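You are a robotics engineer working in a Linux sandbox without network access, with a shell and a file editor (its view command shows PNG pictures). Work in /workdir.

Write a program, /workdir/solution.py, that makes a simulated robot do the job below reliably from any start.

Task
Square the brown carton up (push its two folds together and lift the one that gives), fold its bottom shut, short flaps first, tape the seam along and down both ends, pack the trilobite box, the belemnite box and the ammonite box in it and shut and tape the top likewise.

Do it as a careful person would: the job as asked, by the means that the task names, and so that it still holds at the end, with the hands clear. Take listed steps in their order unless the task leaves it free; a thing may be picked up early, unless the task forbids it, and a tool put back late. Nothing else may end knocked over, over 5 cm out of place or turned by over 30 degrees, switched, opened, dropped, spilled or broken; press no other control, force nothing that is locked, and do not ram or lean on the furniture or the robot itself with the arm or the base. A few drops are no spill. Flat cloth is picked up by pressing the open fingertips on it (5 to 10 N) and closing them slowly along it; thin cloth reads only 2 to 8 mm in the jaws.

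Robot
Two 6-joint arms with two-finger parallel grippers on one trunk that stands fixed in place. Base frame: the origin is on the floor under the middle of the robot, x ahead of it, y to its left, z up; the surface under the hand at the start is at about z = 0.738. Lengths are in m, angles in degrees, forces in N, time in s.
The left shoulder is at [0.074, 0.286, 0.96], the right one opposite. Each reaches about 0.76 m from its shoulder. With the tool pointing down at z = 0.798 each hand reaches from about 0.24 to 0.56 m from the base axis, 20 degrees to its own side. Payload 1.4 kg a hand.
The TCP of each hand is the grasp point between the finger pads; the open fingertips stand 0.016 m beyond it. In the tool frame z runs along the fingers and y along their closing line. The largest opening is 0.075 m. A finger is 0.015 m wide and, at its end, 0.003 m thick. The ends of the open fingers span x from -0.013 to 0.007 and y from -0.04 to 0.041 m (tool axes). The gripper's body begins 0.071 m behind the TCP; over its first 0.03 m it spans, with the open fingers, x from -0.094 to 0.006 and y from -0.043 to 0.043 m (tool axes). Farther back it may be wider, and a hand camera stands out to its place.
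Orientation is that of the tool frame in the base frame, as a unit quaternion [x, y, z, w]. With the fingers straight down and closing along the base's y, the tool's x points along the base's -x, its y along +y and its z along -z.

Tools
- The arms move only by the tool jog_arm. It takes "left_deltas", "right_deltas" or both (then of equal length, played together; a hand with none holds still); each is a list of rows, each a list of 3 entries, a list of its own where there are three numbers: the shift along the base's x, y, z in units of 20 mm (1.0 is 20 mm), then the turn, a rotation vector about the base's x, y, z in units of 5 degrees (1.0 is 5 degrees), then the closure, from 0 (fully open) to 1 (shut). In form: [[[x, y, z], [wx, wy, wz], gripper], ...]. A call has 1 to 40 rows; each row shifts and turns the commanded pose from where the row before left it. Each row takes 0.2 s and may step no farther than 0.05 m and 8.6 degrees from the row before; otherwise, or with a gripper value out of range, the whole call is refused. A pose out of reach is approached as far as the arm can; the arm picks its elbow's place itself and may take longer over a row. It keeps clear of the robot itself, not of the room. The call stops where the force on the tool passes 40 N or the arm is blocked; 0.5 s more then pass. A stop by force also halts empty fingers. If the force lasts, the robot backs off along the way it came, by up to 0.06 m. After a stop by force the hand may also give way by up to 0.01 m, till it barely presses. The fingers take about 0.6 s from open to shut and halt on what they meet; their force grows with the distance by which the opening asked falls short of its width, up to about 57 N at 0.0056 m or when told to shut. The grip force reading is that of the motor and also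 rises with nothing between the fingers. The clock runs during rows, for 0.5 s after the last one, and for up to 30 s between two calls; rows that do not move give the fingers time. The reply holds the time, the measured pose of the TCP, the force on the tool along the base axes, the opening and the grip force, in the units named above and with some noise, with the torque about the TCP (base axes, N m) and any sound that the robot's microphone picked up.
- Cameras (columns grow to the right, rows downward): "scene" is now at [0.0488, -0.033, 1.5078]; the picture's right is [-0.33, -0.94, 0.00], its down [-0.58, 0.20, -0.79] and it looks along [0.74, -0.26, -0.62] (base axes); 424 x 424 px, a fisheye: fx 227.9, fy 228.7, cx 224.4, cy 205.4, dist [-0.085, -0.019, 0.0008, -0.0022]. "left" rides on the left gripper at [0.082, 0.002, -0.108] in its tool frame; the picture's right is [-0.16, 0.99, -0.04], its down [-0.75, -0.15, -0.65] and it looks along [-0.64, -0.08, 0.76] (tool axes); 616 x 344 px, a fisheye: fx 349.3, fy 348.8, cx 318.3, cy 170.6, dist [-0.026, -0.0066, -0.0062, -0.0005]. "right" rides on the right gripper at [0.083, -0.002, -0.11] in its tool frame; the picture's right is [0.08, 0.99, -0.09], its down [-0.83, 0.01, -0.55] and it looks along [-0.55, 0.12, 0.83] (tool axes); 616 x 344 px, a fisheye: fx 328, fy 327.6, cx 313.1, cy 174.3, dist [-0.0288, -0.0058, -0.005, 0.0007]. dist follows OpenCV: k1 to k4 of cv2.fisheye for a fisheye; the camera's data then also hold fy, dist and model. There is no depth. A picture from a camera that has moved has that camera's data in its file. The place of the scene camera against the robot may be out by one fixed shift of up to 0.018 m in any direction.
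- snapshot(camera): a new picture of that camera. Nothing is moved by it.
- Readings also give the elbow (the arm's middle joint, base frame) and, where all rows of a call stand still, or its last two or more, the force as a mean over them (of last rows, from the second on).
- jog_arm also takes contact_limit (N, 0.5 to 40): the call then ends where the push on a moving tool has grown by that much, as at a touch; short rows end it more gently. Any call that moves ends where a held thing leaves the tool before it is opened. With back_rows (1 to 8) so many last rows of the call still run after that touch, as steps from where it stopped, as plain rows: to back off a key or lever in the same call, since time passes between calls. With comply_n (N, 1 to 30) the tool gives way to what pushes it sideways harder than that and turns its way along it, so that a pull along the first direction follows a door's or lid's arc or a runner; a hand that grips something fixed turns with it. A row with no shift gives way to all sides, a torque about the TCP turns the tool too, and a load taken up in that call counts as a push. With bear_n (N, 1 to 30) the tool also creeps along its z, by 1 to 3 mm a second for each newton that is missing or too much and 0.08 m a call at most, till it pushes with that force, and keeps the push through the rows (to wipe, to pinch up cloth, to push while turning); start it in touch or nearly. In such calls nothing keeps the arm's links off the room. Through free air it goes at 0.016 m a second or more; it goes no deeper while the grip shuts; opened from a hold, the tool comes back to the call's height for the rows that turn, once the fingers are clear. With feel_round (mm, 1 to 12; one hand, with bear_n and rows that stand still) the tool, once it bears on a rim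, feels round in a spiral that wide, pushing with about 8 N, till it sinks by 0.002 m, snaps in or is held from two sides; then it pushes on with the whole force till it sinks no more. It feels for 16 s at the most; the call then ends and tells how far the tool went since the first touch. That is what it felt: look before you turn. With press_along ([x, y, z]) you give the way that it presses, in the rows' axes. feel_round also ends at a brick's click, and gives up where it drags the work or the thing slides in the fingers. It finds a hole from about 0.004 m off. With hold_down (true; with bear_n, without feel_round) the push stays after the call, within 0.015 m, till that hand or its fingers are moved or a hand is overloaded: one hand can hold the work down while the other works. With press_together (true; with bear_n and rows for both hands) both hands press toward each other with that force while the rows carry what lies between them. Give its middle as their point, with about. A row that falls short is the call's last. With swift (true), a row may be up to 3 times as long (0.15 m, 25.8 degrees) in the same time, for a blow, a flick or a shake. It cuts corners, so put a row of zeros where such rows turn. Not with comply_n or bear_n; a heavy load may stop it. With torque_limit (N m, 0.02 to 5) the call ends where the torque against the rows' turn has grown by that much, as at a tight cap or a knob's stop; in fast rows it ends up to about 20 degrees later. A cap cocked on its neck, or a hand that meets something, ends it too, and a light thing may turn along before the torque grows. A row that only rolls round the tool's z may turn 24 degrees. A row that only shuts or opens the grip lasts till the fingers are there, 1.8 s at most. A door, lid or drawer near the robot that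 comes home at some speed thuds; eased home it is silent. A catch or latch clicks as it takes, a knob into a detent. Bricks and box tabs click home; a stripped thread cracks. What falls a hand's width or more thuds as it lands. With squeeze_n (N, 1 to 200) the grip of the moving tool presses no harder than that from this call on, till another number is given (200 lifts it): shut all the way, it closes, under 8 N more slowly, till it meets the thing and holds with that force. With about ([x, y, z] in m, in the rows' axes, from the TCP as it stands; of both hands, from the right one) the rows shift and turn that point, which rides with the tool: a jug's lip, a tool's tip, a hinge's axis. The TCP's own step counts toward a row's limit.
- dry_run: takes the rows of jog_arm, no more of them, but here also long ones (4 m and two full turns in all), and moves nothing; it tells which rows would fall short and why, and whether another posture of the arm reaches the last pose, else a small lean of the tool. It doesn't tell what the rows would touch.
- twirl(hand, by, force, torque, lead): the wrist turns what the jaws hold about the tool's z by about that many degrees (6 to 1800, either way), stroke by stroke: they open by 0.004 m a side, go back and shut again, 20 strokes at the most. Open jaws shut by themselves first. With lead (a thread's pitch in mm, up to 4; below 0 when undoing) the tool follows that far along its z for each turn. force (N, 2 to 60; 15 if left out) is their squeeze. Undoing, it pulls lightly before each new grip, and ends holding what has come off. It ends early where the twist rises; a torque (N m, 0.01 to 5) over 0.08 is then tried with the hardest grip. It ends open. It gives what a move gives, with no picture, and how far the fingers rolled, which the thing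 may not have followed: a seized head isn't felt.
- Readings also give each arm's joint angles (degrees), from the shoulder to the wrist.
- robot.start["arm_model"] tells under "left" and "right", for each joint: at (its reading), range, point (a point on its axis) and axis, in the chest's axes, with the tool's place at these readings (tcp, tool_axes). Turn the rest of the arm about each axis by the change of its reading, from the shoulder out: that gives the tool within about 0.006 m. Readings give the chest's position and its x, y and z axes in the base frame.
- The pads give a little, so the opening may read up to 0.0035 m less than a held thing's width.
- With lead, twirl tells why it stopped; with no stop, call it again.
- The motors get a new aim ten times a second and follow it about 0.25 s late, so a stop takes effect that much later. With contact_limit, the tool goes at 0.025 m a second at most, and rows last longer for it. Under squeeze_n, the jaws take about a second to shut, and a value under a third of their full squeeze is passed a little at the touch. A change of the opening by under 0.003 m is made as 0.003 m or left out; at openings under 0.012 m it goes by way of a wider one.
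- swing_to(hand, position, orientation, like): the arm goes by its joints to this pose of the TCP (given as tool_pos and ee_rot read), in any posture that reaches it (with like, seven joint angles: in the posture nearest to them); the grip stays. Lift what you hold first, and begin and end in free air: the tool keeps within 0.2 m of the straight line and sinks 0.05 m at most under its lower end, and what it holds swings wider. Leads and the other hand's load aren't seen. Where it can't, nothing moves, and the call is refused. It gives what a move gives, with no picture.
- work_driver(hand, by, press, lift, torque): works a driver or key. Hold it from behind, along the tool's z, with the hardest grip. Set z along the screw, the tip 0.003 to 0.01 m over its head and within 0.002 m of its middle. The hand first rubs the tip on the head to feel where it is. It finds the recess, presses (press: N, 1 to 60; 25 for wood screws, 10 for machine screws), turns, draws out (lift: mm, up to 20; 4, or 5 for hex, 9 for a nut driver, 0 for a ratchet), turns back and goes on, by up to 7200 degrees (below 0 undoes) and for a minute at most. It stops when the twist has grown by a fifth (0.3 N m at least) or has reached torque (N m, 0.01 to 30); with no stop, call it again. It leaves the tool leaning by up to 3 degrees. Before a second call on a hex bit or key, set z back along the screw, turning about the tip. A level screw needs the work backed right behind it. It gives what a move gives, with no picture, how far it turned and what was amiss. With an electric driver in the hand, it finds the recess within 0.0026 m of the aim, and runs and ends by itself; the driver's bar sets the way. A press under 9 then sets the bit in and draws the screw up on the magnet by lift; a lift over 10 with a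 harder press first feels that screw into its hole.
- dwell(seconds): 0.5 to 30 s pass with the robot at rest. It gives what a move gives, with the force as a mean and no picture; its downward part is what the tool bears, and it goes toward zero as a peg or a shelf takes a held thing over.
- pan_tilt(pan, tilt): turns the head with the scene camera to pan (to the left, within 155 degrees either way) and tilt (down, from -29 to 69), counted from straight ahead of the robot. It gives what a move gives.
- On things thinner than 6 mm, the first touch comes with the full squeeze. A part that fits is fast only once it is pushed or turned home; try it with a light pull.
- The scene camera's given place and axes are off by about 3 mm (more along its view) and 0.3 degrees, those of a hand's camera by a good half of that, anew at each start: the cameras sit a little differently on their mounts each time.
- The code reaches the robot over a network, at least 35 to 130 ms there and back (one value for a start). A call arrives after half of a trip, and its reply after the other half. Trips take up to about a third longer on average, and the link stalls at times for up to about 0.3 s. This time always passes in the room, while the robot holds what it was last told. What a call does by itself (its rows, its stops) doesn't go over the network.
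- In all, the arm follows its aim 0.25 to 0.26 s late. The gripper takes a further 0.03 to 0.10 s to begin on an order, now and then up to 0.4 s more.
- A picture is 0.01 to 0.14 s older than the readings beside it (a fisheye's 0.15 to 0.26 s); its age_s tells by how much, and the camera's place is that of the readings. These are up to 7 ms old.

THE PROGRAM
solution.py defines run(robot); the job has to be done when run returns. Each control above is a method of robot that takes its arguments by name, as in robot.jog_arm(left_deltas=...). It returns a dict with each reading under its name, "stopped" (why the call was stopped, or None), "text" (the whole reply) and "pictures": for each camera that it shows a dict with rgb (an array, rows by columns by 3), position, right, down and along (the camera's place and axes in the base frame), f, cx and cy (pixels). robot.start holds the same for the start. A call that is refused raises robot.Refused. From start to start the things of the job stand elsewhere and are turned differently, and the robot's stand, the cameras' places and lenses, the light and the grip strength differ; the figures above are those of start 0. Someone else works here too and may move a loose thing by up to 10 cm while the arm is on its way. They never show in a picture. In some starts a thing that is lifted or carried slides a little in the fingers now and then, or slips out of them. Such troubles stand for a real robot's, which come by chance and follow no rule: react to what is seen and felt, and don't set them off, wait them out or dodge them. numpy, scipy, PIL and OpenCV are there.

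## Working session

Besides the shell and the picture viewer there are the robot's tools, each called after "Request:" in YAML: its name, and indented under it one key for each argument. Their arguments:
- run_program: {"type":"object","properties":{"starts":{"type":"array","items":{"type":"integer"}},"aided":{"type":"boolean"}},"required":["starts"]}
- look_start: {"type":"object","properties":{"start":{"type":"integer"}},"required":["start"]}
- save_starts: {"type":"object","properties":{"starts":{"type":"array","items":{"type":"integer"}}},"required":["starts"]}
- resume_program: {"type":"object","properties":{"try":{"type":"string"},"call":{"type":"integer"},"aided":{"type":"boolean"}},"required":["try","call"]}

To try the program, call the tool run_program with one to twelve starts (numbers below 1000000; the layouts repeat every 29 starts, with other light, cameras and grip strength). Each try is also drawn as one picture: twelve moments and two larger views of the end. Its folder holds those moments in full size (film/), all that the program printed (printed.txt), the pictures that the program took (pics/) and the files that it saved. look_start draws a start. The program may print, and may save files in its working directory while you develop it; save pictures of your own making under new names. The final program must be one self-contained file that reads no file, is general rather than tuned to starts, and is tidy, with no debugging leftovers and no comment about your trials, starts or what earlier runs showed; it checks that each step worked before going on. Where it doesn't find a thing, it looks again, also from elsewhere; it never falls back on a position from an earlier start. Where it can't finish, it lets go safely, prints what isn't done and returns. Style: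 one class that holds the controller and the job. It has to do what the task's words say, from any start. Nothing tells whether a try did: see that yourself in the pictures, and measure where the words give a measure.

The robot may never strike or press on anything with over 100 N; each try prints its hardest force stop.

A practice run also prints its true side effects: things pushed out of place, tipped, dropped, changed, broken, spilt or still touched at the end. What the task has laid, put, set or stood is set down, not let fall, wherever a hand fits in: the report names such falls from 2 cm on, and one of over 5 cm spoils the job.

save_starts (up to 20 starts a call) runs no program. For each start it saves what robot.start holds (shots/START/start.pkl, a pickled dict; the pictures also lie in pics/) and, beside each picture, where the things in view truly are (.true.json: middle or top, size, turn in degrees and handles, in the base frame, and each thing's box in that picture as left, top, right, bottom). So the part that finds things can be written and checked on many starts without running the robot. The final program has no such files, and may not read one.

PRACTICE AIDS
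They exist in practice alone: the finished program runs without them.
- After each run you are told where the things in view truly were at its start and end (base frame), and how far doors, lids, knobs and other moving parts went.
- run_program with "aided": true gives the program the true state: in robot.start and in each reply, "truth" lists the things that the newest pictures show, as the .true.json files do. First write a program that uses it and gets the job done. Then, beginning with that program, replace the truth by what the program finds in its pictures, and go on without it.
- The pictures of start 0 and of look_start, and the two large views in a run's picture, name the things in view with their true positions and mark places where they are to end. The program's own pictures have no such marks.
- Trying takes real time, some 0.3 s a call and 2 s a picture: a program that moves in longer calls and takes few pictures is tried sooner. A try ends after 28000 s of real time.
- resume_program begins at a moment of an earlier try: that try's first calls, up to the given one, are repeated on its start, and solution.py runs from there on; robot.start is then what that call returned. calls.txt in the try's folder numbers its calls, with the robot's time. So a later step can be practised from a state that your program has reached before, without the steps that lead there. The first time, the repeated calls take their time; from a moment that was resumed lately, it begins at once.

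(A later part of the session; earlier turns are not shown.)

```bash
cd /workdir && cat src/m_motion.py
```

```text
class Trouble(Exception):
    """A step could not be done."""


class Slip(Trouble):
    """A thing has slipped out of the fingers."""


class Packer:
    def __init__(self, robot):
        self.robot = robot
        self.reading = robot.start
        self.offset = {hand: np.zeros(6) for hand in SIDE}
        self.shift = {hand: np.zeros(3) for hand in SIDE}
        self.load = {hand: (0.0, TCP) for hand in SIDE}
        self.closure = {hand: 0.0 for hand in SIDE}
        self.cargo = {hand: () for hand in SIDE}
        self.bracket = {hand: np.zeros(3) for hand in SIDE}
        self.obstacles = {"stand": [STAND, POST]}
        self.sight, self.table, self.brown, self.light = np.zeros(3), 0.74, 0.35, 0.6
        self.form = Form("flat", UPENDED, (0, 0, 0, 0), 0.0)
        self.carton = self.gun = self.felt = self.backdrop = None
        self.spot = self.parking = self.gun_home = None
        self.boxes, self.taken = {}, {}
        self.sent, self.goal, self.slack, self.aim = {}, {}, {}, {}
        for hand in SIDE:
            self.resync(hand)

    # ------------------------------------------------------------------ motion

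    def call(self, name, **arguments):
        reply = getattr(self.robot, name)(**arguments)
        if "left_tool_pos" in reply:
            self.reading = reply
        return reply

    def joints(self, hand):
        return np.delete(np.array(self.reading[hand + "_joint angles"], float), 2)

    def width(self, hand):
        return self.reading[hand + "_grip_width"]

    def torques(self, hand, q, push=TCP, point=TIP):
        """Joint torques from the arm's own weight, and from its load and its push at a point of the tool."""
        p, axes, points, hinges = forward(hand, q)
        centres = np.array([points[1:3].mean(0), points[2:4].mean(0), points[4], points[4] + 0.035 * axes[:, 2],
                            p + axes @ [-0.04, 0, -0.09]])
        weights = np.triu(np.ones((6, 6)))[:, 1:] * [12.8, 9.8, 4.4, 3.4, 7.4]
        own = np.cross(weights @ centres - weights.sum(1)[:, None] * points, -Z)
        weight, centre = self.load[hand]
        outer = np.cross(p + axes @ centre - points, -weight * Z) - np.cross(p + axes @ point - points, push)
        return (own * hinges).sum(1), (outer * hinges).sum(1)

    def true_pose(self, hand, q):
        p, axes = forward(hand, q + self.offset[hand] + FLEX * sum(self.torques(hand, q)))[:2]
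        return p + self.shift[hand], axes

    def pose(self, hand, point=TCP):
        """Where a point of the tool truly is, and the tool's axes."""
        p, axes = self.true_pose(hand, self.joints(hand))
        return p + axes @ point, axes

    def aimed(self, hand, point=TCP):
        p, axes = self.aim[hand][:2]
        return p + axes @ point, axes

    def resync(self, hand):
        self.sent[hand] = np.array(self.reading[hand + "_tool_pos"]), from_quaternion(self.reading[hand + "_ee_rot"])
        self.goal[hand], self.slack[hand] = self.joints(hand), np.zeros(6)
        self.aim[hand] = (*self.pose(hand), np.zeros(3), TIP)

    def recover(self, hand):
        """After a stop the commanded pose isn't known: command the pose in which the hand is."""
        self.resync(hand)
        try:
            self.call("swing_to", hand=hand, position=list(self.reading[hand + "_tool_pos"]),
                      orientation=list(self.reading[hand + "_ee_rot"]), like=list(self.reading[hand + "_joint angles"]))
        except self.robot.Refused:
            pass

    def margin(self, hand, p, axes, point=TCP):
        """Degrees left to the nearest joint limit in these poses."""
        return joint_margin(inverse(hand, p - axes @ point - self.shift[hand], axes) - self.offset[hand])

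    def balls(self, hand, p, axes, opening):
        centres, radii = arm_balls(hand, p - self.shift[hand], axes, opening, self.cargo[hand])
        return centres + self.shift[hand], radii

    def gaps(self, hand, p, axes, opening=0.0, other=False, touch=(), **instead):
        """Room between the arm in these poses and the obstacles, of which the fingertips may touch some, and the other arm."""
        centres, radii = self.balls(hand, p, axes, opening)
        worth = np.clip(0.12 / np.linalg.norm(centres - (p + axes @ TIP)[..., None, :], axis=-1), 1, 3)
        room = {}
        for name, boxes in {**self.obstacles, **instead}.items():
            if boxes:
                gaps = (np.min([box_distance(centres, box) for box in boxes], 0) - radii) * worth
                room[name] = gaps[..., 8 * (name in touch):].min(-1)
        if other:
            theirs, sizes = self.balls(MATE[hand], *other[:2], self.width(MATE[hand]))
            apart = (centres ** 2).sum(-1)[..., None] - 2 * centres @ theirs.T + (theirs ** 2).sum(-1)
            room["arm"] = (np.sqrt(np.abs(apart)) - radii[:, None] - sizes).min((-1, -2))
        return room

    def ease(self, hand, p, axes, point=TIP, touch=("table", "carton"), **more):
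        """How comfortable poses are: below 0 they can't be taken, at 1 there is room to spare."""
        p = p - axes @ point
        axes = np.broadcast_to(axes, p.shape + (3,))
        ease = np.minimum(self.margin(hand, p, axes) / 15, 1)
        able = ease > -0.5
        if able.any():
            room = np.min(list(self.gaps(hand, p[able], axes[able], touch=touch, **more).values()), 0)
            ease[able] = np.minimum(ease[able], room / 0.025)
        ease[~able] -= 5
        return ease

    def stance(self, hand, positions, liked, point=TIP, **more):
        """The tool axes, near those that are liked, in which all these positions are easiest; and that ease."""
        ease = self.ease(hand, np.array(positions)[:, None], TILTS @ liked, point, **more).min(0)
        best = np.argmax(np.minimum(ease, 0.25 + ease / 4) - TILTED / 70)
        return TILTS[best] @ liked, ease[best]

    def reachable(self, hand, p, axes, point):
        """The axes, tilted no more than need be, with which a point of the tool gets to a position."""
        for _ in range(25):
            if self.margin(hand, p, axes, point) > 1.5:
                break
            axes = least(NUDGES @ axes, -self.margin(hand, p, NUDGES @ axes, point))
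        return axes

    def wanted_joints(self, hand, aim):
        """The readings that belong to an aim, and how far the motors give under its forces."""
        q = inverse(hand, aim[0] - self.shift[hand], aim[1])
        own, outer = self.torques(hand, q, *aim[2:])
        return q - self.offset[hand] - FLEX * (own + outer), COMPLIANCE * outer

    def bows(self, hand, *ends):
        """Ever wider ways between two poses, by evenly turning joints, as positions and axes."""
        t, top = np.linspace(0, np.pi, 25)[:, None], max(p[2] for p, _ in ends)
        for level, rise, back in BOWS:
            lifted = [np.r_[p[:2], max(p[2], top + level)] for p, _ in ends]
            q0, q1 = (inverse(hand, p - self.shift[hand], end[1]) for p, end in zip(lifted, ends))
            plain, turns = map(np.array, zip(*[forward(hand, q)[:2] for q in q0 + (q1 - q0) * (1 - np.cos(t)) / 2]))
            bow = plain + self.shift[hand] + np.sin(t) * (rise * Z + back * unit((shoulder(hand) - plain) * [1, 1, 0]))
            path = np.vstack([np.linspace(ends[0][0], bow[0], 5, False), bow, np.linspace(bow[-1], ends[1][0], 6)[1:]])
            turns = np.vstack([[ends[0][1]] * 5, turns, [ends[1][1]] * 5])
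            yaw, bend = (inverse(hand, path - self.shift[hand], turns) - self.offset[hand]).T[[0, 3]]
            relief = np.minimum(0.7 * lack(np.max([*bend[[0, -1]], JOINT_HIGH[3] - 10]), bend), 40)
            yield path, rot("z", SIDE[hand] * yaw) @ rot("y", -relief) @ rot("z", -SIDE[hand] * yaw) @ turns

    def route(self, hand, p, axes, other):
        """Aims that lead to a pose in a bow that clears the obstacles."""
        opening, options = max(self.width(hand), (1 - self.closure[hand]) * OPENING), []
        for path, turns in self.bows(hand, self.aim[hand][:2], (p, axes)):
            room = np.array([*self.gaps(hand, path, turns, opening, other).values(), self.margin(hand, path, turns) / 200])
            wanted = np.min([room[:, end, None] + np.linalg.norm(path - path[end], axis=1) / 8 for end in (0, -1)], 0)
            options.append(((np.minimum(wanted, 0.035) - room).max() + len(options) / 4000, path, turns))
            if options[-1][0] < 0.008:
                break
        _, path, turns = min(options, key=lambda option: option[0])
        q = inverse(hand, path - self.shift[hand], turns)
        spins = [np.linalg.norm(turn_of(b @ a.T)) for a, b in zip(turns, turns[1:])]
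        rows = np.max([np.linalg.norm(np.diff(path, axis=0), axis=1) * 175, spins, np.abs(np.diff(q, axis=0)).max(1)], 0)
        rows = np.r_[0, np.cumsum(rows + 1e-6)] / (5 if self.load[hand][0] else 6.7)
        t = np.linspace(0, 1, int(rows[-1]) + 3)[1:]
        q = np.transpose([np.interp((t - np.sin(2 * np.pi * t) / 25) * rows[-1], rows, joint) for joint in q.T])
        return [(p + self.shift[hand], axes, TCP, TIP) for p, axes in (forward(hand, row)[:2] for row in q)]

    def command(self, hand, aim):
        """The pose to send for an aim: past it by what the joints give and by their friction."""
        q, give = self.wanted_joints(hand, aim)
        goal = q - give / max(1, np.abs(give).max() / 21)
        change = goal - self.goal[hand]
        self.slack[hand] += np.minimum(np.abs(change) / 0.25, 1) * (np.sign(change) * FRICTION - self.slack[hand])
        self.goal[hand], self.aim[hand] = goal, aim
        return forward(hand, np.clip(goal + self.slack[hand], JOINT_LOW, JOINT_HIGH))[:2]

    def play(self, paths, **options):
        """Run the hands' aims together; False if the robot stopped short."""
        rows = {hand: [] for hand in paths}
        for i in range(max(map(len, paths.values()))):
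            steps = {}
            for hand, path in paths.items():
                p, axes = self.command(hand, path[min(i, len(path) - 1)])
                steps[hand] = (p - self.sent[hand][0]) / 0.02, turn_of(axes @ self.sent[hand][1].T) / 5
                self.sent[hand] = p, axes
            parts = int(max(max(np.linalg.norm(d) / 2.45, np.linalg.norm(w) / 1.69) for d, w in steps.values())) + 1
            for hand, (d, w) in steps.items():
                rows[hand] += [[(d / parts).tolist(), (w / parts).tolist(), float(self.closure[hand])]] * parts
        for i in range(0, len(rows[hand]), 40):
            reply = self.call("jog_arm", **{hand + "_deltas": rows[hand][i:i + 40] for hand in paths}, **options)
            short = SIDE if reply["stopped"] else paths if any("out of reach" in key for key in reply) else ()
            for hand in short:
                self.recover(hand)
            for hand, (name, width, _) in self.taken.items():
                if self.width(hand) < 0.6 * width or "left the tool" in str(reply["stopped"]):
                    self.let_go(hand, OPENING)
                    raise Slip(f"the {name} slips out of the fingers")
            if short:
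                return False
        return True

    def sweep(self, stops, point=TIP, step=0.03, turn=6.0, **options):
        """Lead a point of each hand's tool straight through its (position, axes[, push]) stops, the hands in step."""
        paths = {hand: [self.aim[hand]] for hand in stops}
        for together in zip(*stops.values()):
            starts = [(p + axes @ point, axes, push) for p, axes, push, _ in (path[-1] for path in paths.values())]
            legs = np.array([[stop[0] - p, turn_of(stop[1] @ axes.T), (stop[2] if len(stop) > 2 else TCP) - push]
                             for stop, (p, axes, push) in zip(together, starts)])
            count = int((np.linalg.norm(legs, axis=-1) / [step, turn, 3]).max() - 1e-6) + 1
            for t in np.arange(1, count + 1) / count:
                for hand, (p, axes, push), (shift, spin, more) in zip(paths, starts, legs * t):
                    axes = self.reachable(hand, p + shift, turn_by(spin) @ axes, point)
                    paths[hand].append((p + shift - axes @ point, axes, push + more, point))
        return self.play({hand: path[1:] for hand, path in paths.items()}, **options)

    def move(self, hand, *stops, **options):
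        return self.sweep({hand: stops}, **options)

    def nudge(self, hand, by, push=TCP, point=TIP, **options):
        p, axes = self.aimed(hand, point)
        return self.move(hand, (p + by, axes, push), point=point, **options)

    def travel(self, goals, point=TIP, pause=0):
        """Take a point of each hand's tool through free air to a position, with these axes."""
        goals = {hand: (p, self.reachable(hand, p, axes, point)) for hand, (p, axes) in goals.items()}
        for _ in range(2):
            paths = {hand: self.route(hand, p - axes @ point, axes, len(goals) == 1 and self.aim[MATE[hand]])
                     for hand, (p, axes) in goals.items()}
            if self.play({hand: path + path[-1:] * pause for hand, path in paths.items()}):
                return
            for hand in goals:
                self.nudge(hand, 0.04 * Z)
        raise Trouble("the arm's way is blocked")

    def rest(self, *hands, out=35):
        """Take hands to the side, out of the scene camera's way."""
        self.travel({hand: (shoulder(hand) + rot("z", -out * SIDE[hand]) @ [0.27, 0, 0.03],
                            rot("z", -out * SIDE[hand]) @ rot("y", -15) @ DOWN) for hand in hands})

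    def jaws(self, hand, opening, **options):
        self.closure[hand] = float(np.clip(1 - opening / OPENING, 0, 1))
        self.play({hand: [self.aim[hand]]}, **options)

    def miss(self, hand, point=TIP):
        return self.pose(hand, point)[0] - self.aimed(hand, point)[0]

    def settle(self, *hands, point=TIP, within=0.0015, tries=3):
        """Work off what friction leaves between aim and pose, in free air."""
        for _ in range(tries):
            late = [hand for hand in hands if np.linalg.norm(self.miss(hand, point)) > within]
            if not late:
                return
            for hand in late:
                error = self.wanted_joints(hand, self.aim[hand])[0] - self.joints(hand)
                slack = self.slack[hand]
                onward = np.where(error * slack > 0, slack + error * [1, 1, 1, 0.6, 0.6, 0.6], np.sign(error) * FRICTION * 0.8)
                self.slack[hand] = np.where(np.abs(error) > [0.1, 0.1, 0.12, 0.2, 0.2, 0.4], np.clip(onward, -3, 3), slack)
            self.play({hand: [self.aim[hand]] for hand in late})
```

```bash
cd /workdir && cat src/o_carton.py
```

```text
    # ------------------------------------------------------------------ the carton between two fingertips

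    def grasp(self):
        return HUGS[self.form.rim if self.form.posture == "standing" else self.form.posture]

    def outline(self):
        x, y, _ = np.abs([centre + (CORNERS * half) @ axes.T for centre, axes, half in carton_shape(self.form)]).max((0, 1))
        return np.vstack([border(x, y, 0.008, 7), CORNERS[1::2] * [x, y, 0.008]])

    def contact(self, hand, place, half, gap=0.0):
        """Where a fingertip is at this gap from the card, of which a wide one leads upward, and the way it presses."""
        way = -Z if self.form.posture == "flat" and half < 0.15 else SIDE[hand] * frame(place)[1][:, 1]
        return at(place, -SIDE[hand] * half * Y) - min(gap, 0.027) * way + lack(0.027, gap) * Z, way

    def hug(self, half, *stops, trims=None, step=0.02, turn=6.0):
        """Lead both fingertips through stops: the place between them, the hands' axes, their gap to the card, their force."""
        paths = {hand: [] for hand in SIDE}
        for place, axes, gap, force in stops:
            for hand, path in paths.items():
                p, way = self.contact(hand, place, half, gap)
                path.append((p + (trims[hand] * Z if trims else 0), axes[hand], force * way))
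        return self.sweep(paths, step=step, turn=turn)

    def flank(self, half, place, axes, gap=0.04):
        """Bring the shut fingertips near the card and look; return by how much the carton's place differs."""
        before, self.closure = self.carton, {hand: 1.0 for hand in SIDE}
        contacts = {hand: self.contact(hand, place, half, gap) for hand in SIDE}
        self.travel({hand: (p + 0.025 * (1 + way[2]) * Z, axes[hand]) for hand, (p, way) in contacts.items()})
        self.track()
        return self.carton - before

    def feel_table(self):
        """Touch the felt with both fingertips, to learn their heights."""
        stops = {}
        for hand in SIDE:
            p, axes = self.aimed(hand, TIP)
            low = np.r_[p[:2], self.table + np.abs(axes[2, :2]) @ [0.006, 0.003]]
            stops[hand] = [(low + 0.006 * Z, axes), (low - 0.002 * Z, axes, -3 * Z)]
        self.sweep(stops, step=0.006)
        for hand in SIDE:
            self.shift[hand] = self.shift[hand] - np.clip(self.miss(hand)[2] - 0.001, -0.008, 0.008) * Z
        self.sweep({hand: own[:1] for hand, own in stops.items()})

    def plan_shove(self, goal):
        """Half the width, and the places and hands' axes on the way, of the squeeze that takes the carton nearest to a goal."""
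        way, shape, (*size, height, _) = goal - self.carton, carton_shape(self.form), self.grasp()
        t = np.linspace(0, 1, int(max(abs(way[3]) / 10, np.linalg.norm(way[:2]) / 0.025)) + 2)[:, None]
        courses = [self.carton + way * np.minimum(t * [k, k, 1, j], 1) - np.minimum(2 - np.abs(4 * t - 2), 1) * [back, aside, 0, 0]
                   for back, aside in ((0, 0), (0.025, 0), (0, 0.025), (0.025, 0.025), (0.045, 0)) for k, j in ((1, 1), (2.5, 1), (1, 2.5))]
        places = least(courses, [lack(self.room(own, self.outline(), "carton")[0], 0.02).sum() + i / 3000 for i, own in enumerate(courses)])
        best = None
        for quarter in range(4):
            first, half = wrap(self.carton[3] + 90 * quarter), size[1 - quarter % 2]
            own = places + [0, 0, height, first - self.carton[3]]
            own = own[np.cumprod(np.abs(own[:, 3] - 10) < 66) > 0]
            if len(own) < 2 or not half:
                continue
            axes, eases = {}, {}
            for hand, side in SIDE.items():
                twist = own[:, 3:] + SQUEEZES[:, 0] - SQUEEZES[:, 4] * (own[:, 3:] - first)
                axes[hand], eases[hand] = squeeze_axes(side, twist, *SQUEEZES[:, 1:4].T), np.ones(twist.shape)
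                if self.form.posture == "flat":
                    eases[hand][axes[hand][..., 2, 2] > -0.77] = -1
                for i, place in enumerate(own):
                    alive = eases[hand][i] > -0.1
                    eases[hand][i:, alive] = np.minimum(eases[hand][i, alive], self.ease(
                        hand, self.contact(hand, place, half, 0.003)[0], axes[hand][i, alive], carton=placed(places[i], shape)))
            both = np.min([ease.max(1) for ease in eases.values()], 0)
            scores = t[:len(own), 0] * (1 + abs(way[3]) / 90) + 0.5 * both - 6 * lack(both, 0.2)
            last = scores[1:].argmax() + 1
            if best is None or scores[last] > best[0]:
                picks = {hand: np.argmax(np.minimum(eases[hand][last], 0.6) - np.abs(SQUEEZES[:, 1]) / 400
                                         + (axes[hand][0] * self.aim[hand][1]).sum((1, 2)) / 20) for hand in SIDE}
                best = scores[last], both[last], half, [(own[i], {hand: axes[hand][i, picks[hand]] for hand in SIDE}) for i in range(last + 1)]
        if best is None or best[1] < -0.1:
            raise Trouble("the carton is out of reach")
        return best[1:]

    def shove(self, goal, within=0.02):
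        """Move and turn the carton on the table until it is at a place."""
        for _ in range(9):
            if apart(goal - self.carton) < within:
                return
            _, half, stops = self.plan_shove(goal)
            end = self.carton + stops[-1][0] - stops[0][0]
            error = self.flank(half, *stops[0])
            if apart(error) < 0.03:
                stops = [(place + error * share, axes) for (place, axes), share in zip(stops, np.linspace(1, 0, len(stops)))]
                force = self.grasp()[3]
                self.hug(half, (*stops[0], 0.012, 0), (*stops[0], 0, 0), (*stops[0], 0, force), step=0.01)
                self.hug(half, *[(*stop, 0, force) for stop in stops + stops[-1:] * 2], *[(*stops[-1], gap, 0) for gap in (0, 0.02, 0.06)])
                self.set_carton(end)
                self.track()
        raise Trouble("the carton can't be brought into place")

    def choose_spot(self):
        """The place for the standing carton: near the ideal, with room to turn it and to swing it over."""
        places = self.places(0.01, [0])
        places[:, 3] = IDEAL[3]
        outline = np.vstack([ring(0.01 * Z, 0.125, 24), ring(0.01 * Z, 0.05), ring(0.12 * Z, 0.17, 16)]) * [0.8, 1, 1]
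        things, felt = self.room(places, outline, "carton", "gun")
        stretch = lack(0.675, np.linalg.norm(places[:, :2] - shoulder("left")[:2], axis=1))
        return least(places, (places - IDEAL)[:, :2] ** 2 @ [32, 12] + 3 * lack(things, 0.05) + 8 * lack(things, 0.025)
                     + 6 * (lack(felt, 0.025) + stretch))

    def flat_place(self):
        """The place near its spot where the flat carton has room, and the left hand gets at its left fold."""
        places = self.places(0.01, range(-25, 11, 5), self.spot, 0.2)
        things, felt = self.room(places, np.vstack([self.outline(), grid([-0.03, 0.03], [0.2], [0.008])]), "carton", "gun")
        cost = (np.linalg.norm(places[:, :2] - at(self.spot, 0.01, -0.04, 0)[:2], axis=1) + np.abs(places[:, 3] + 15) / 400
                + 5 * lack(things, 0.025) + 4 * lack(felt, -0.03))
        places, cost = places[np.argsort(cost)[:900]], np.sort(cost)[:900]
        tips = at_all(places, np.array([[0, 0.14, 0.014], [0, 0.18, 0.006]]))
        ease = np.max([self.ease("left", tips, squeeze_axes(-1, places[:, 3:], pitch, lean), carton=[]).min(1)
                       for pitch in (-12, 0, 12) for lean in (28, 37)], 0)
        return least(places, cost + lack(ease, 0.3))

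    def square_up(self):
        """Push the flat carton's folds together, lift the right one and bend it past square, so that it stays square."""
        goal = self.flat_place()
        self.park_gun(goal)
        for height in (0.0092, 0.0085, 0.01, 0.0075, 0.011, 0.006, 0.0125) * 2:
            self.shove(goal, 0.018)
            if self.prise(height):
                return self.overbend()
        raise Trouble("the carton doesn't open")

    def prise(self, height):
        """Open the flat carton half way, with a fingertip at this height on its right fold; False if it stays flat."""
        place, half = self.carton, (LONG + SHORT) / 2
        axes = {hand: self.stance(hand, at(place, grid([0], -side * (half + np.array([0.002, 0.011])), [0.006])),
                                  squeeze_axes(side, place[3], 0, 31 - 4 * side), touch=("table", "carton", "board"))[0]
                for hand, side in SIDE.items()}
        if apart(self.flank(half, place, axes, 0.011)) > 0.006:
            return False
        self.feel_table()
        trims = {"left": 0.001, "right": height - 0.0005}
        for _ in range(4):
            self.hug(half, (place, axes, 0.009, 0), (place, axes, 0.009, 0), (place, axes, 0, 3), trims=trims, step=0.004)
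            left, right = (self.pose(hand, TIP)[0][2] - self.table for hand in SIDE)
            shut = self.span()
            held = abs(shut - 2 * half) < 0.01 and left < 0.008 and right < height + 0.0035
            self.note(shut, left, right)
            if not held or abs(right - height) < 0.0016:
                break
            trims["right"] -= 0.6 * np.clip(right - height, -0.005, 0.005)
        if held:
            trims = {"left": -0.002, "right": trims["right"] - 0.008}
            self.set_carton(np.r_[at(place, 0, SHORT / 2, 0), place[3]], posture="lying", skew=-88)
            self.unfold(axes, trims, (6, 12), (10, 14), (12, 21), (15, 19), (20, 13), (27, 10), (35, 8), (42, 7), (50, 6))
            self.note(shut - self.span())
            if shut - self.span() > 0.018:
                self.unfold(axes, trims, *[(angle, 4) for angle in range(55, 96, 5)])
                return True
            self.unfold(axes, trims, (20, 4), (2, 3))
        self.hug(half, (place + [0, 0, 0.012, 0], axes, 0.01, 0), (place + [0, 0, 0.03, 0], axes, 0.01, 0))
        self.set_carton(place, posture="flat")
        self.track()
        return False

    def span(self):
        return np.linalg.norm(self.pose("left", TIP)[0] - self.pose("right", TIP)[0])

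    def unfold(self, axes, trims, *stages):
        """Follow the right fold through these angles, while pushing the folds together with these forces."""
        stops = {hand: [] for hand in SIDE}
        for angle, force in stages:
            left, _, right, _ = at(self.carton, folds(angle))
            stops["left"].append((left + trims["left"] * Z, axes["left"], force * (unit(right - left) * [1, 1, 0] - 0.08 * Z)))
            stops["right"].append((right + trims["right"] * Z, axes["right"], force * unit(left - right)))
        self.sweep(stops)

    def overbend(self):
        """With the right hand alone, bend the opened carton on as far as it goes, and let it spring back."""
        place, (_, axes), hand = self.carton, frame(self.carton), self.aim["right"][1]

        def stop(angle, along, onward=0.0):
            wall = axes @ rot("x", -angle)
            return (at(place, folds(angle)[2]), axes @ rot("x", -0.6 * np.clip(angle - 95, 0, 35)) @ axes.T @ hand,
                    wall @ [0, along, onward])

        self.move("right", stop(95, 4, 1))
        p, own = self.aimed("left", TIP)
        self.move("left", (p + axes @ [0, 0.012, 0.006], own), (p + axes @ [0, 0.025, 0.07], own))
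        self.set_carton(place, skew=0)
        self.rest("left")
        self.move("right", *[stop(angle, 4, 0.6) for angle in range(100, 131, 5)], *[stop(angle, 2.4, 1.4) for angle in (135, 140, 143, 146, 146)])
        self.move("right", stop(146, 3.5, 2.5))
        self.call("dwell", seconds=15)
        self.move("right", *[stop(angle, 1.5, 0.6) for angle in range(140, 85, -6)])
        self.nudge("right", 0.06 * Z, step=0.01)
        self.track()

    def plan_stand(self, place):
        """How easily the carton that lies here is stood up by its top flap; by which hand, through which poses, and where."""
        ways = grid(range(-60, 61, 10), np.arange(-0.06, 0.07, 0.02), (90, -90), (12, 20, 28))
        holds = rot("z", ways[:, 0]) @ rot("y", -90) @ rot("z", ways[:, 2]) @ DOWN
        arms = [0.013 - self.form.rim - FLAP, 0, SHORT + 1.5 * CARD] + ways[:, 1:2] * Y
        first, options = np.r_[at(place, self.form.rim - WALL / 2, 0, 0), place[3]], []
        *lower, upper = placed(place, carton_shape(self.form))
        for turn in (0, -15, 15, -30, 30):
            goal, poses = self.spot + [0, 0, 0, turn], []
            last = np.r_[at(goal, -SHORT / 2 - CARD, 0, 0), goal[3]]
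            for angle, rise in ((0, 0.005), (28, 0.005), (45, 0.02), (60, 0.02), (75, 0.02), (87, 0.016), (87, -0.007), (87, 0.045)):
                edge, axes = frame(first + (last - first) * min(angle / 75, 1))
                poses.append((edge + arms @ (axes @ rot("y", angle)).T + rise * Z, axes @ rot("y", np.maximum(angle, ways[:, 3])) @ holds))
            for hand in SIDE:
                ease = np.min([self.ease(hand, poses[0][0] - back * frame(first)[1][:, 0], poses[0][1], TCP, opening=opening, carton=sides)
                               for back, opening, sides in ((0, 0.04, lower), (0.045, 0.04, lower), (0, 0.09, [upper]))]
                              + [self.ease(hand, *pose, TCP, carton=[]) for pose in poses[1:]], 0)
                score = np.minimum(ease, 0.4 + ease / 5) - np.abs(ways) @ [1 / 500, 1.5, 0, 1 / 300] / 2 - abs(turn) / 200
                options.append((score.max(), hand, [(p[score.argmax()], axes[score.argmax()]) for p, axes in poses], goal))
        return max(options, key=lambda option: option[0])

    def lying_place(self, turn):
        """The place with this heading, near its spot, where the lying carton has room."""
        places = self.places(0.01, [turn], self.spot, 0.12)
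        things, felt = self.room(places, self.outline(), "carton")
        return least(places, np.linalg.norm((places - self.spot)[:, :2] * [2, 1], axis=1) + 8 * lack(things, 0.02) + 4 * lack(felt, -0.04))

    def stand_up(self):
        """Take the lying carton by its top flap and stand it on its far end."""
        for _ in range(6):
            ease, hand, poses, goal = self.plan_stand(self.carton)
            if ease < 0.05:
                self.shove(max(map(self.lying_place, (-30, -15, 20, 35)), key=lambda place: self.plan_stand(place)[0]))
                _, hand, poses, goal = self.plan_stand(self.carton)
            before, flap, (p, axes) = self.carton, self.obstacles["carton"][3][0], poses[0]
            self.rest(MATE[hand])
            self.closure[hand] = 0.45
            self.travel({hand: (p - 0.045 * frame(before)[1][:, 0], axes)}, TCP)
            if self.track() > 0.02:
                continue
            self.move(hand, (p + self.obstacles["carton"][3][0] - flap, axes), point=TCP, step=0.012)
            self.jaws(hand, 0, squeeze_n=12)
            self.move(hand, poses[1], point=TCP, step=0.012, turn=3)
            held = 0.0015 < self.width(hand) and self.move(hand, *poses[2:-1], point=TCP, step=0.009, turn=3, squeeze_n=30)
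            self.jaws(hand, 0.03)
            self.nudge(hand, 0.052 * Z if held else -0.03 * frame(before)[1][:, 0], step=0.015)
            self.set_carton(goal, posture="standing", flaps=(0, 0, 0, 0))
            self.rest(hand)
            view = self.look()
            self.track(view)
            if self.is_open(view):
                return
            self.set_carton(before, posture="lying")
            self.track(view)
        raise Trouble("the carton can't be stood up")

    def lay_down(self):
        """Tip the upended carton over between two fingertips on its short walls, so that its open end faces the robot."""
        half = LONG / 2 + CARD
        arc = np.array([[-0.025, 0.11, 0], [-0.045, 0.14, 15], [-0.06, 0.157, 40], [-0.025, 0.146, 40], [0.01, 0.13, 40], [0.045, 0.097, 40]])
        options = grid(range(-70, -9, 15), range(-20, 41, 15), (30, 40, 52), (-30, 0, 30))
        for _ in range(5):
            self.shove(self.spot, 0.03)
            places, holds = np.array([np.r_[at(self.carton, x, 0, z), self.carton[3]] for x, z, _ in arc]), {}
            turns = rot("z", self.carton[3]) @ rot("y", arc[:, 2])
            for hand, side in SIDE.items():
                own = rot("y", options[:, 0]) @ squeeze_axes(side, side * options[:, 1], 0, *options[:, 2:].T)
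                ease = np.min([self.ease(hand, self.contact(hand, place, half, 0.002)[0], turn @ own,
                                         carton=placed(place, [(TCP, np.eye(3), np.array([0.13, half, 0.11]))]))
                               for place, turn in zip(places, turns)], 0)
                holds[hand] = least(own, np.abs(options - [-55, 20, 40, 0]).sum(1) / 400 - np.minimum(ease, 0.7))
                self.note(hand, ease.max())
            stances = [{hand: turn @ holds[hand] for hand in SIDE} for turn in turns]
            error = self.flank(half, places[0], stances[0])
            if apart(error) > 0.03:
                continue
            stops = list(zip(places + error, stances))
            self.hug(half, (*stops[0], 0.015, 0), (*stops[0], 0, 0), (*stops[0], 0, 9), step=0.01)
            self.hug(half, *[(*stop, 0, 9) for stop in stops[1:3]], step=0.009, turn=4)
            self.peek()
            self.hug(half, *[(*stop, 0, 9) for stop in stops[3:]], (*stops[-1], 0, 0), (*stops[-1], 0.025, 0), step=0.009)
            before, lying = self.carton, np.r_[at(self.carton, 0.04, 0, 0), self.carton[3]]
            self.set_carton(lying, posture="lying", rim=UPRIGHT)
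            self.rest(*SIDE)
            view = self.look()
            self.set_carton(before, posture="standing", rim=UPENDED)
            self.track(view)
            seam = self.stripe(view, grid([0], np.linspace(-0.08, 0.08, 9), [UPENDED + CARD]))
            self.note(seam)
            if (seam > 1.5 * TAPED).sum() < 5:
                self.set_carton(lying, posture="lying", rim=UPRIGHT)
                return self.track(view)
        raise Trouble("the carton can't be tipped over")
```

```bash
cd /workdir && cat src/p_tape.py
```

```text
    # ------------------------------------------------------------------ flaps

    def on_flap(self, face, angle, radius=FLAP, out=CARD):
        return at(self.carton, flap_point(self.form.rim, self.form.skew, face, angle, radius, out))

    def outward(self, face):
        return frame(self.carton)[1] @ wall(face, self.form.skew)[1]

    def set_flaps(self, **angles):
        self.set_carton(self.carton, flaps=tuple(angles.get(face, angle) for face, angle in zip(FACES, self.form.flaps)))

    def plan_short(self, face):
        """The right hand's axes with which its fingers' backs lie on a short flap, so flat that they don't wedge the carton away."""
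        sways = grid(range(-30, 31, 5), range(-40, 41, 5))
        axes = rot("z", heading(-self.outward(face)) + sways[:, 0]) @ rot("y", -17) @ rot("x", sways[:, 1]) @ rot("y", -129)
        ease = np.min([self.ease("right", p, axes, CORNER, carton=self.obstacles["carton"][2:4])
                       for p in (self.on_short(face, 0) + 0.03 * Z, self.on_short(face, 106, 0.052))], 0)
        return least(axes, np.abs(sways).sum(1) / 100 - ease)

    def on_short(self, face, angle, radius=FLAP):
        return self.on_flap(face, angle, radius) + 0.008 * (face == "left") * self.outward("near")

    def press_short(self, face):
        """Press on a short flap's edge, bend it in past level and hold it there."""
        for _ in range(5):
            self.shove(self.spot, 0.03 if face == "left" else 0.05)
            self.rest("left", out=10)
            axes, first, self.closure["right"] = self.plan_short(face), self.form.flaps[face == "right"], 1.0
            self.travel({"right": (self.on_short(face, first) + 0.033 * Z, axes)}, BACK)
            if self.track() > 0.015:
                continue
            normal = self.outward(face)
            self.move("right", (self.on_short(face, first) + 0.003 * normal + 0.008 * Z, axes), point=BACK, step=0.012)
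            self.move("right", *[(self.on_short(face, angle), axes, -10 * Z - 2 * normal) for angle in (8, 15, 22) if angle > first],
                      *[(self.on_short(face, angle), axes, -4.5 / np.sin(np.radians(angle)) * Z) for angle in range(30, 73, 7)], point=BACK)
            self.set_flaps(**{face: 65})
            self.track()
            radius = np.clip(np.linalg.norm((self.aimed("right", CORNER)[0] - self.on_flap(face, 0, 0)) @ np.c_[normal, Z]), 0.044, 0.056)
            self.move("right", *[(self.on_short(face, angle, radius), axes, -5.5 * Z) for angle in range(80, 109, 7)], point=CORNER)
            self.set_flaps(**{"right": 90, face: 90})
            if self.track() < 0.02 and self.miss("right", CORNER)[2] < 0.008:
                return
            self.release_short(face, 35)
        raise Trouble(f"the {face} flap doesn't fold")

    def release_short(self, face, rest):
        """Let a short flap spring back to about this angle."""
        axes = self.aim["right"][1]
        self.move("right", *[(self.on_short(face, angle, 0.05), axes) for angle in (95, 80, 65, 50)],
                  (self.on_short(face, 50, 0.05) + 0.07 * Z, axes), point=CORNER)
        self.set_flaps(**{"right": 60, face: rest})
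        self.track()

    def long_pose(self, face, angle, lean, depth=0.016):
        """The fingertips' place and the axes of a hand that holds a long flap by its left edge."""
        along, up = frame(self.carton)[1][:, 1], unit(self.on_flap(face, angle) - self.on_flap(face, angle, 0))
        return (self.on_flap(face, angle, 0.06, CARD / 2) + (LONG / 2 - 0.004 - depth) * along,
                np.c_[-up, np.cross(along, up), -along] @ rot("y", lean))

    def plan_long(self, face):
        leans, far = np.arange(-20, 31, 3), face == "far"
        ease = np.min([self.ease("left", *self.long_pose(face, angle, leans, depth), carton=self.obstacles["carton"][2:2 + far],
                                 other=far and angle < 50 and self.aim["right"])
                       for angle, depth in ((0, -0.03), (0, 0.016), (38, -0.03), (38, 0.016), (55, 0.016), (70, 0.016))], 0)
        return least(leans, np.abs(leans - 15) / 150 - np.minimum(ease, 0.5 + ease / 4))

    def bend_long(self, face, lean, force, *angles):
        self.move("left", *[(*self.long_pose(face, angle, lean), -force * Z) for angle in angles], turn=4)
        self.set_flaps(**{face: angles[-1]})

    def crease_long(self, face):
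        """Take a long flap by its left edge and bend it in half way; return the hand's lean."""
        for first in self.form.flaps[2 + (face == "far")] * np.array([1, 1, 0.5, 1, 0]):
            lean, self.closure["left"] = self.plan_long(face), 0.45
            self.travel({"left": self.long_pose(face, first, lean, -0.03)})
            if self.track() > 0.015:
                continue
            self.move("left", self.long_pose(face, first, lean, -0.01), self.long_pose(face, first, lean), step=0.012)
            self.jaws("left", 0, squeeze_n=40)
            self.bend_long(face, lean, 8, *np.linspace(first, 42, 4))
            if self.width("left") > 0.0015:
                return lean
            self.jaws("left", 0.04)
            self.move("left", self.long_pose(face, 30, lean, -0.03))
            self.set_flaps(**{face: first})
        raise Trouble(f"the {face} flap doesn't fold")

    def shut_far(self):
        """Bend the far flap over the short ones with the left hand, and let the right hand take it over."""
        for _ in range(3):
            lean = self.crease_long("far")
            self.nudge("right", 0.095 * Z + 0.03 * self.outward("right"), point=CORNER, step=0.018)
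            press = at(self.carton, 0.034, -0.06, self.form.rim + CARD)
            axes = self.stance("right", [press, press + 0.08 * Z], frame(self.carton)[1] @ squeeze_axes(1, 0, -20, 28, 20),
                               carton=placed(self.carton, standing_carton(self.form.rim, [90, 90, 50, 90], 0)[2:3]))[0]
            self.travel({"right": (press + 0.08 * Z, axes)})
            self.bend_long("far", lean, 5, 54, 64, 72)
            self.move("right", (press + 0.025 * Z, axes), (press + 0.012 * Z, axes, -3.5 * Z - self.outward("far")), step=0.012)
            self.bend_long("far", lean, 0, 72)
            self.jaws("left", 0.013)
            self.move("left", self.long_pose("far", 74, lean, -0.03), step=0.012)
            self.move("right", (press, axes, -9 * Z))
            self.set_flaps(far=90)
            if self.track() < 0.02 and abs(self.miss("right")[2]) < 0.009:
                return
            self.nudge("right", 0.02 * Z)
            self.set_flaps(far=35)
        raise Trouble("the far flap can't be held shut")

    def hold_flaps(self):
        """Press both long flaps shut with the open fingers of the left hand."""
        def seam(x, z):
            return at(self.carton, x, 0.055, self.form.rim + z)

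        near, far = self.form.flaps[2:]
        aside, above = -0.02 * (near < 90 <= far), 0.02 + FLAP * np.cos(np.radians(near))
        self.closure["left"] = 0.4 * (far == 90)
        for _ in range(3):
            axes = self.stance("left", [seam(0, 0.004), seam(aside, above)], frame(self.carton)[1] @ squeeze_axes(-1, 10, 0, 52, -90),
                               carton=[], opening=OPENING)[0]
            self.travel({"left": (seam(aside, above + 0.015), axes)})
            if self.track() < 0.015:
                break
        self.move("left", (seam(aside, 0.55 * above), axes), (seam(aside / 4, 0.3 * above), axes, 70 * aside * self.outward("near") - 3 * Z), step=0.01)
        self.closure["left"] = 0.4
        self.move("left", (seam(0, 0.004), axes, -8 * Z), (seam(0, 0.004), axes, -18 * Z), step=0.008)
        self.set_flaps(near=90, far=90)
        if abs(self.miss("left")[2] + 0.006) > 0.012:
            raise Trouble("the long flaps can't be held shut")

    def fold_flaps(self):
        """Fold the upper flaps in, the short ones first, hand over hand. In the end the left hand holds them shut."""
        self.press_short("right")
        self.release_short("right", 60)
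        self.press_short("left")
        self.shut_far()
        lean = self.crease_long("near")
        self.bend_long("near", lean, 6, 54, 66, 80)
        self.bend_long("near", lean, 0.5, 60, 38)
        self.jaws("left", 0.02)
        self.move("left", self.long_pose("near", 38, lean, -0.03), step=0.015)
        self.set_carton(self.carton, skew=0.0)
        self.hold_flaps()
        self.nudge("right", TCP)
        self.nudge("right", 0.06 * Z + 0.02 * self.outward("right"))

    # ------------------------------------------------------------------ the tape gun

    def pick_up(self, hand, name, widths, weight, centre, balls, squeeze):
        """Shut the fingers on a thing and take its weight; False if their opening doesn't fit it."""
        self.settle(hand, tries=2)
        opening, (p, axes) = self.width(hand), self.aimed(hand)
        self.jaws(hand, 0, squeeze_n=squeeze)
        if not widths[0] < self.width(hand) < widths[1]:
            self.jaws(hand, opening)
            self.nudge(hand, 0.08 * Z)
            return False
        self.load[hand], self.cargo[hand] = (weight, (centre - p) @ axes), np.c_[(balls[:, :3] - p) @ axes, balls[:, 3]]
        self.taken[hand] = name, self.width(hand), (p, axes)
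        del self.obstacles[name]
        return True

    def let_go(self, hand, opening):
        self.load[hand], self.cargo[hand] = (0.0, TCP), ()
        del self.taken[hand]
        self.nudge(hand, TCP)
        self.jaws(hand, opening)

    def put_down(self, hand, p, axes, point=TCP):
        self.travel({hand: (p + 0.04 * Z, axes)}, point)
        self.move(hand, (p, axes), point=point, step=0.008)
        self.let_go(hand, 0.066)
        self.nudge(hand, 0.09 * Z)

    def gun_pose(self, place, grip, above=0.0):
        return at(place, GRIPS[grip][1] + (GUN_HEIGHT + above) * Z), rot("z", place[3]) @ GRIPS[grip][0]

    def find_gun(self):
        """Look for the gun from the hand, else from the head."""
        place, score = self.spot_hub(self.look("right"))
        if score < 0.55:
            for out in (80, 90, 70):
                self.rest("right", out=out)
                place, score = self.spot_gun(self.look())
                if score > 0.4:
                    break
            else:
                raise Trouble("the tape gun isn't to be seen")
        self.set_gun(place)

    def take_gun(self, grip):
        for _ in range(5):
            self.closure["right"] = 0.1
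            self.travel({"right": self.gun_pose(self.gun, grip, 0.09)}, TCP, pause=1)
            self.find_gun()
            if np.linalg.norm(self.gun_pose(self.gun, grip, 0.09)[0] - self.aim["right"][0]) > 0.03:
                continue
            self.move("right", self.gun_pose(self.gun, grip, 0.05), self.gun_pose(self.gun, grip), point=TCP, step=0.018)
            middle, self.gun_home = self.gun + [0, 0, GUN_HEIGHT, 0], self.gun if self.gun_home is None else self.gun_home
            if self.pick_up("right", "gun", (0.015, 0.03), GUN_WEIGHT, at(middle, 0.03 * X),
                            np.c_[at(middle, GUN_BALLS[:, :3]), GUN_BALLS[:, 3]], 200):
                return self.nudge("right", 0.04 * Z, step=0.012)
        raise Trouble("the tape gun can't be picked up")

    def put_gun(self, place, grip):
        self.put_down("right", *self.gun_pose(place, grip))
        self.set_gun(place)

    def park_gun(self, flat_spot):
        """Lay the gun out of the carton's way, turned so that the hand can take it for taping."""
        places = self.places(0.02, range(10, 81, 10), self.gun, 0.25)
        things = self.room(places, GUN_BALLS[:, :3] + 0.02 * Z, "gun")[0] - 0.02
        head, handle = (self.room(places, outline)[1] for outline in (np.vstack([ring(ROLL, 0.055), GUN_BALLS[-4:, :3]]), GUN_BALLS[:4, :3]))
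        busy = [box for place in (self.carton, flat_spot) for box in placed(place, FLAT + [(-0.22 * Y, np.eye(3), np.array([0.08, 0.05, 0.1]))])]
        busy += placed(self.spot, [(-0.08 * Y, np.eye(3), np.array([0.13, 0.16, 0.1]))])
        clear = np.min([box_distance(at_all(places, GUN_BALLS[:, :3]), box) - GUN_BALLS[:, 3] for box in busy], (0, 2))
        ease = np.min([self.ease("right", at_all(places, np.array([spot + (GUN_HEIGHT + above) * Z]))[:, 0], rot("z", places[:, 3]) @ own, TCP, gun=[])
                       for own, spot in GRIPS.values() for above in (0, 0.09)], 0)
        self.parking = least(places, np.linalg.norm((places - self.gun) * [1, 1, 0, 0.001], axis=1) + lack(ease, 0.5) + 3 * lack(ease, 0.2)
                             + 8 * (lack(things, 0.02) + lack(head, 0.02) + lack(handle, -0.03)) + 4 * lack(clear, 0.02))
        self.carry_gun(self.parking)

    def carry_gun(self, place):
        for _ in range(4):
            with suppress(Slip):
                self.take_gun("carrying")
                self.put_gun(place, "carrying")
            self.find_gun()
            if apart(self.gun - place) < 0.03:
                return
        raise Trouble("the tape gun can't be brought to its place")

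    def lay_strip(self):
        """While the left hand holds the flaps down, tape up the right end and along the seam to past its middle."""
        self.take_gun("taping")
        own, spot = GRIPS["taping"]
        roller = (ROLLER + [-0.009, 0.003, 0] - spot) @ own

        def stop(y, z, pitch=90, push=TCP):
            return (at(self.carton, 0, y, self.form.rim + z), rot("z", self.carton[3] - 90) @ rot("y", pitch) @ rot("x", 90) @ own,
                    frame(self.carton)[1] @ push)

        def roll(*stops, step=0.008):
            self.move("right", *stops, point=roller, step=step, turn=3)
            return "rip" in str(self.reading.get("heard"))

        self.travel({"right": stop(-0.17, 0)[:2]}, roller)
        self.track()
        roll(stop(-0.13, -0.052), step=0.015)
        self.settle("right", point=roller, within=0.003)
        self.peek("right")
        end = roll(stop(-0.116, -0.052, 90, 6.5 * Y), stop(-0.116, -0.052, 90, 6.5 * Y), stop(-0.116, 0, 90, 6.5 * Y), step=0.006)
        roll(stop(-0.118, 0), stop(-0.118, 0.028), stop(-0.079, 0.028, 85), step=0.012)
        self.settle("right", point=roller, within=0.003)
        roll(stop(-0.079, 0.016, 85, -7 * Z), step=0.005)
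        top = roll(stop(0.012, 0.016, 85, Y - 7 * Z), step=0.01)
        roll(stop(0.012, 0.016, 85), stop(0.012, 0.03, 85), stop(-0.04, 0.13, 85), step=0.02)
        self.peek("right")
        self.put_gun(self.parking, "taping")
        return end and top

    def is_taped(self):
        """Whether the right hand's camera sees tape on the right end and along the right half of the seam."""
        rim, self.closure["right"] = self.form.rim, 0.0
        self.travel({"right": (at(self.carton, 0, -0.18, rim + 0.08), squeeze_axes(1, self.carton[3], -10, 17, 90))}, pause=2)
        line = np.vstack([grid([0], [-LONG / 2 - CARD], [rim - 0.034, rim - 0.016]), grid([0], np.arange(-0.085, 0, 0.016), [rim + CARD])])
        stripe = self.stripe(self.look("right"), line)
        self.note(stripe)
        return (stripe > TAPED).all()

    def tape_end(self):
        """Lay a strip until it is seen to lie there, and take the left hand off the flaps."""
        ripped = 0
        for _ in range(5):
            try:
                ripped += self.lay_strip()
            except Slip:
                self.find_gun()
                self.carry_gun(self.parking)
            if ripped == 2 or self.is_taped():
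                self.nudge("left", TCP)
                self.nudge("left", 0.07 * Z)
                return
        raise Trouble("the tape doesn't stick")

    def tape(self):
        """Tape the seam along and down both ends, with one strip from each end."""
        self.tape_end()
        self.set_carton(self.carton - [0, 0, 0, 180])
        self.shove(self.spot)
        self.rest("right")
        self.hold_flaps()
        self.tape_end()
```

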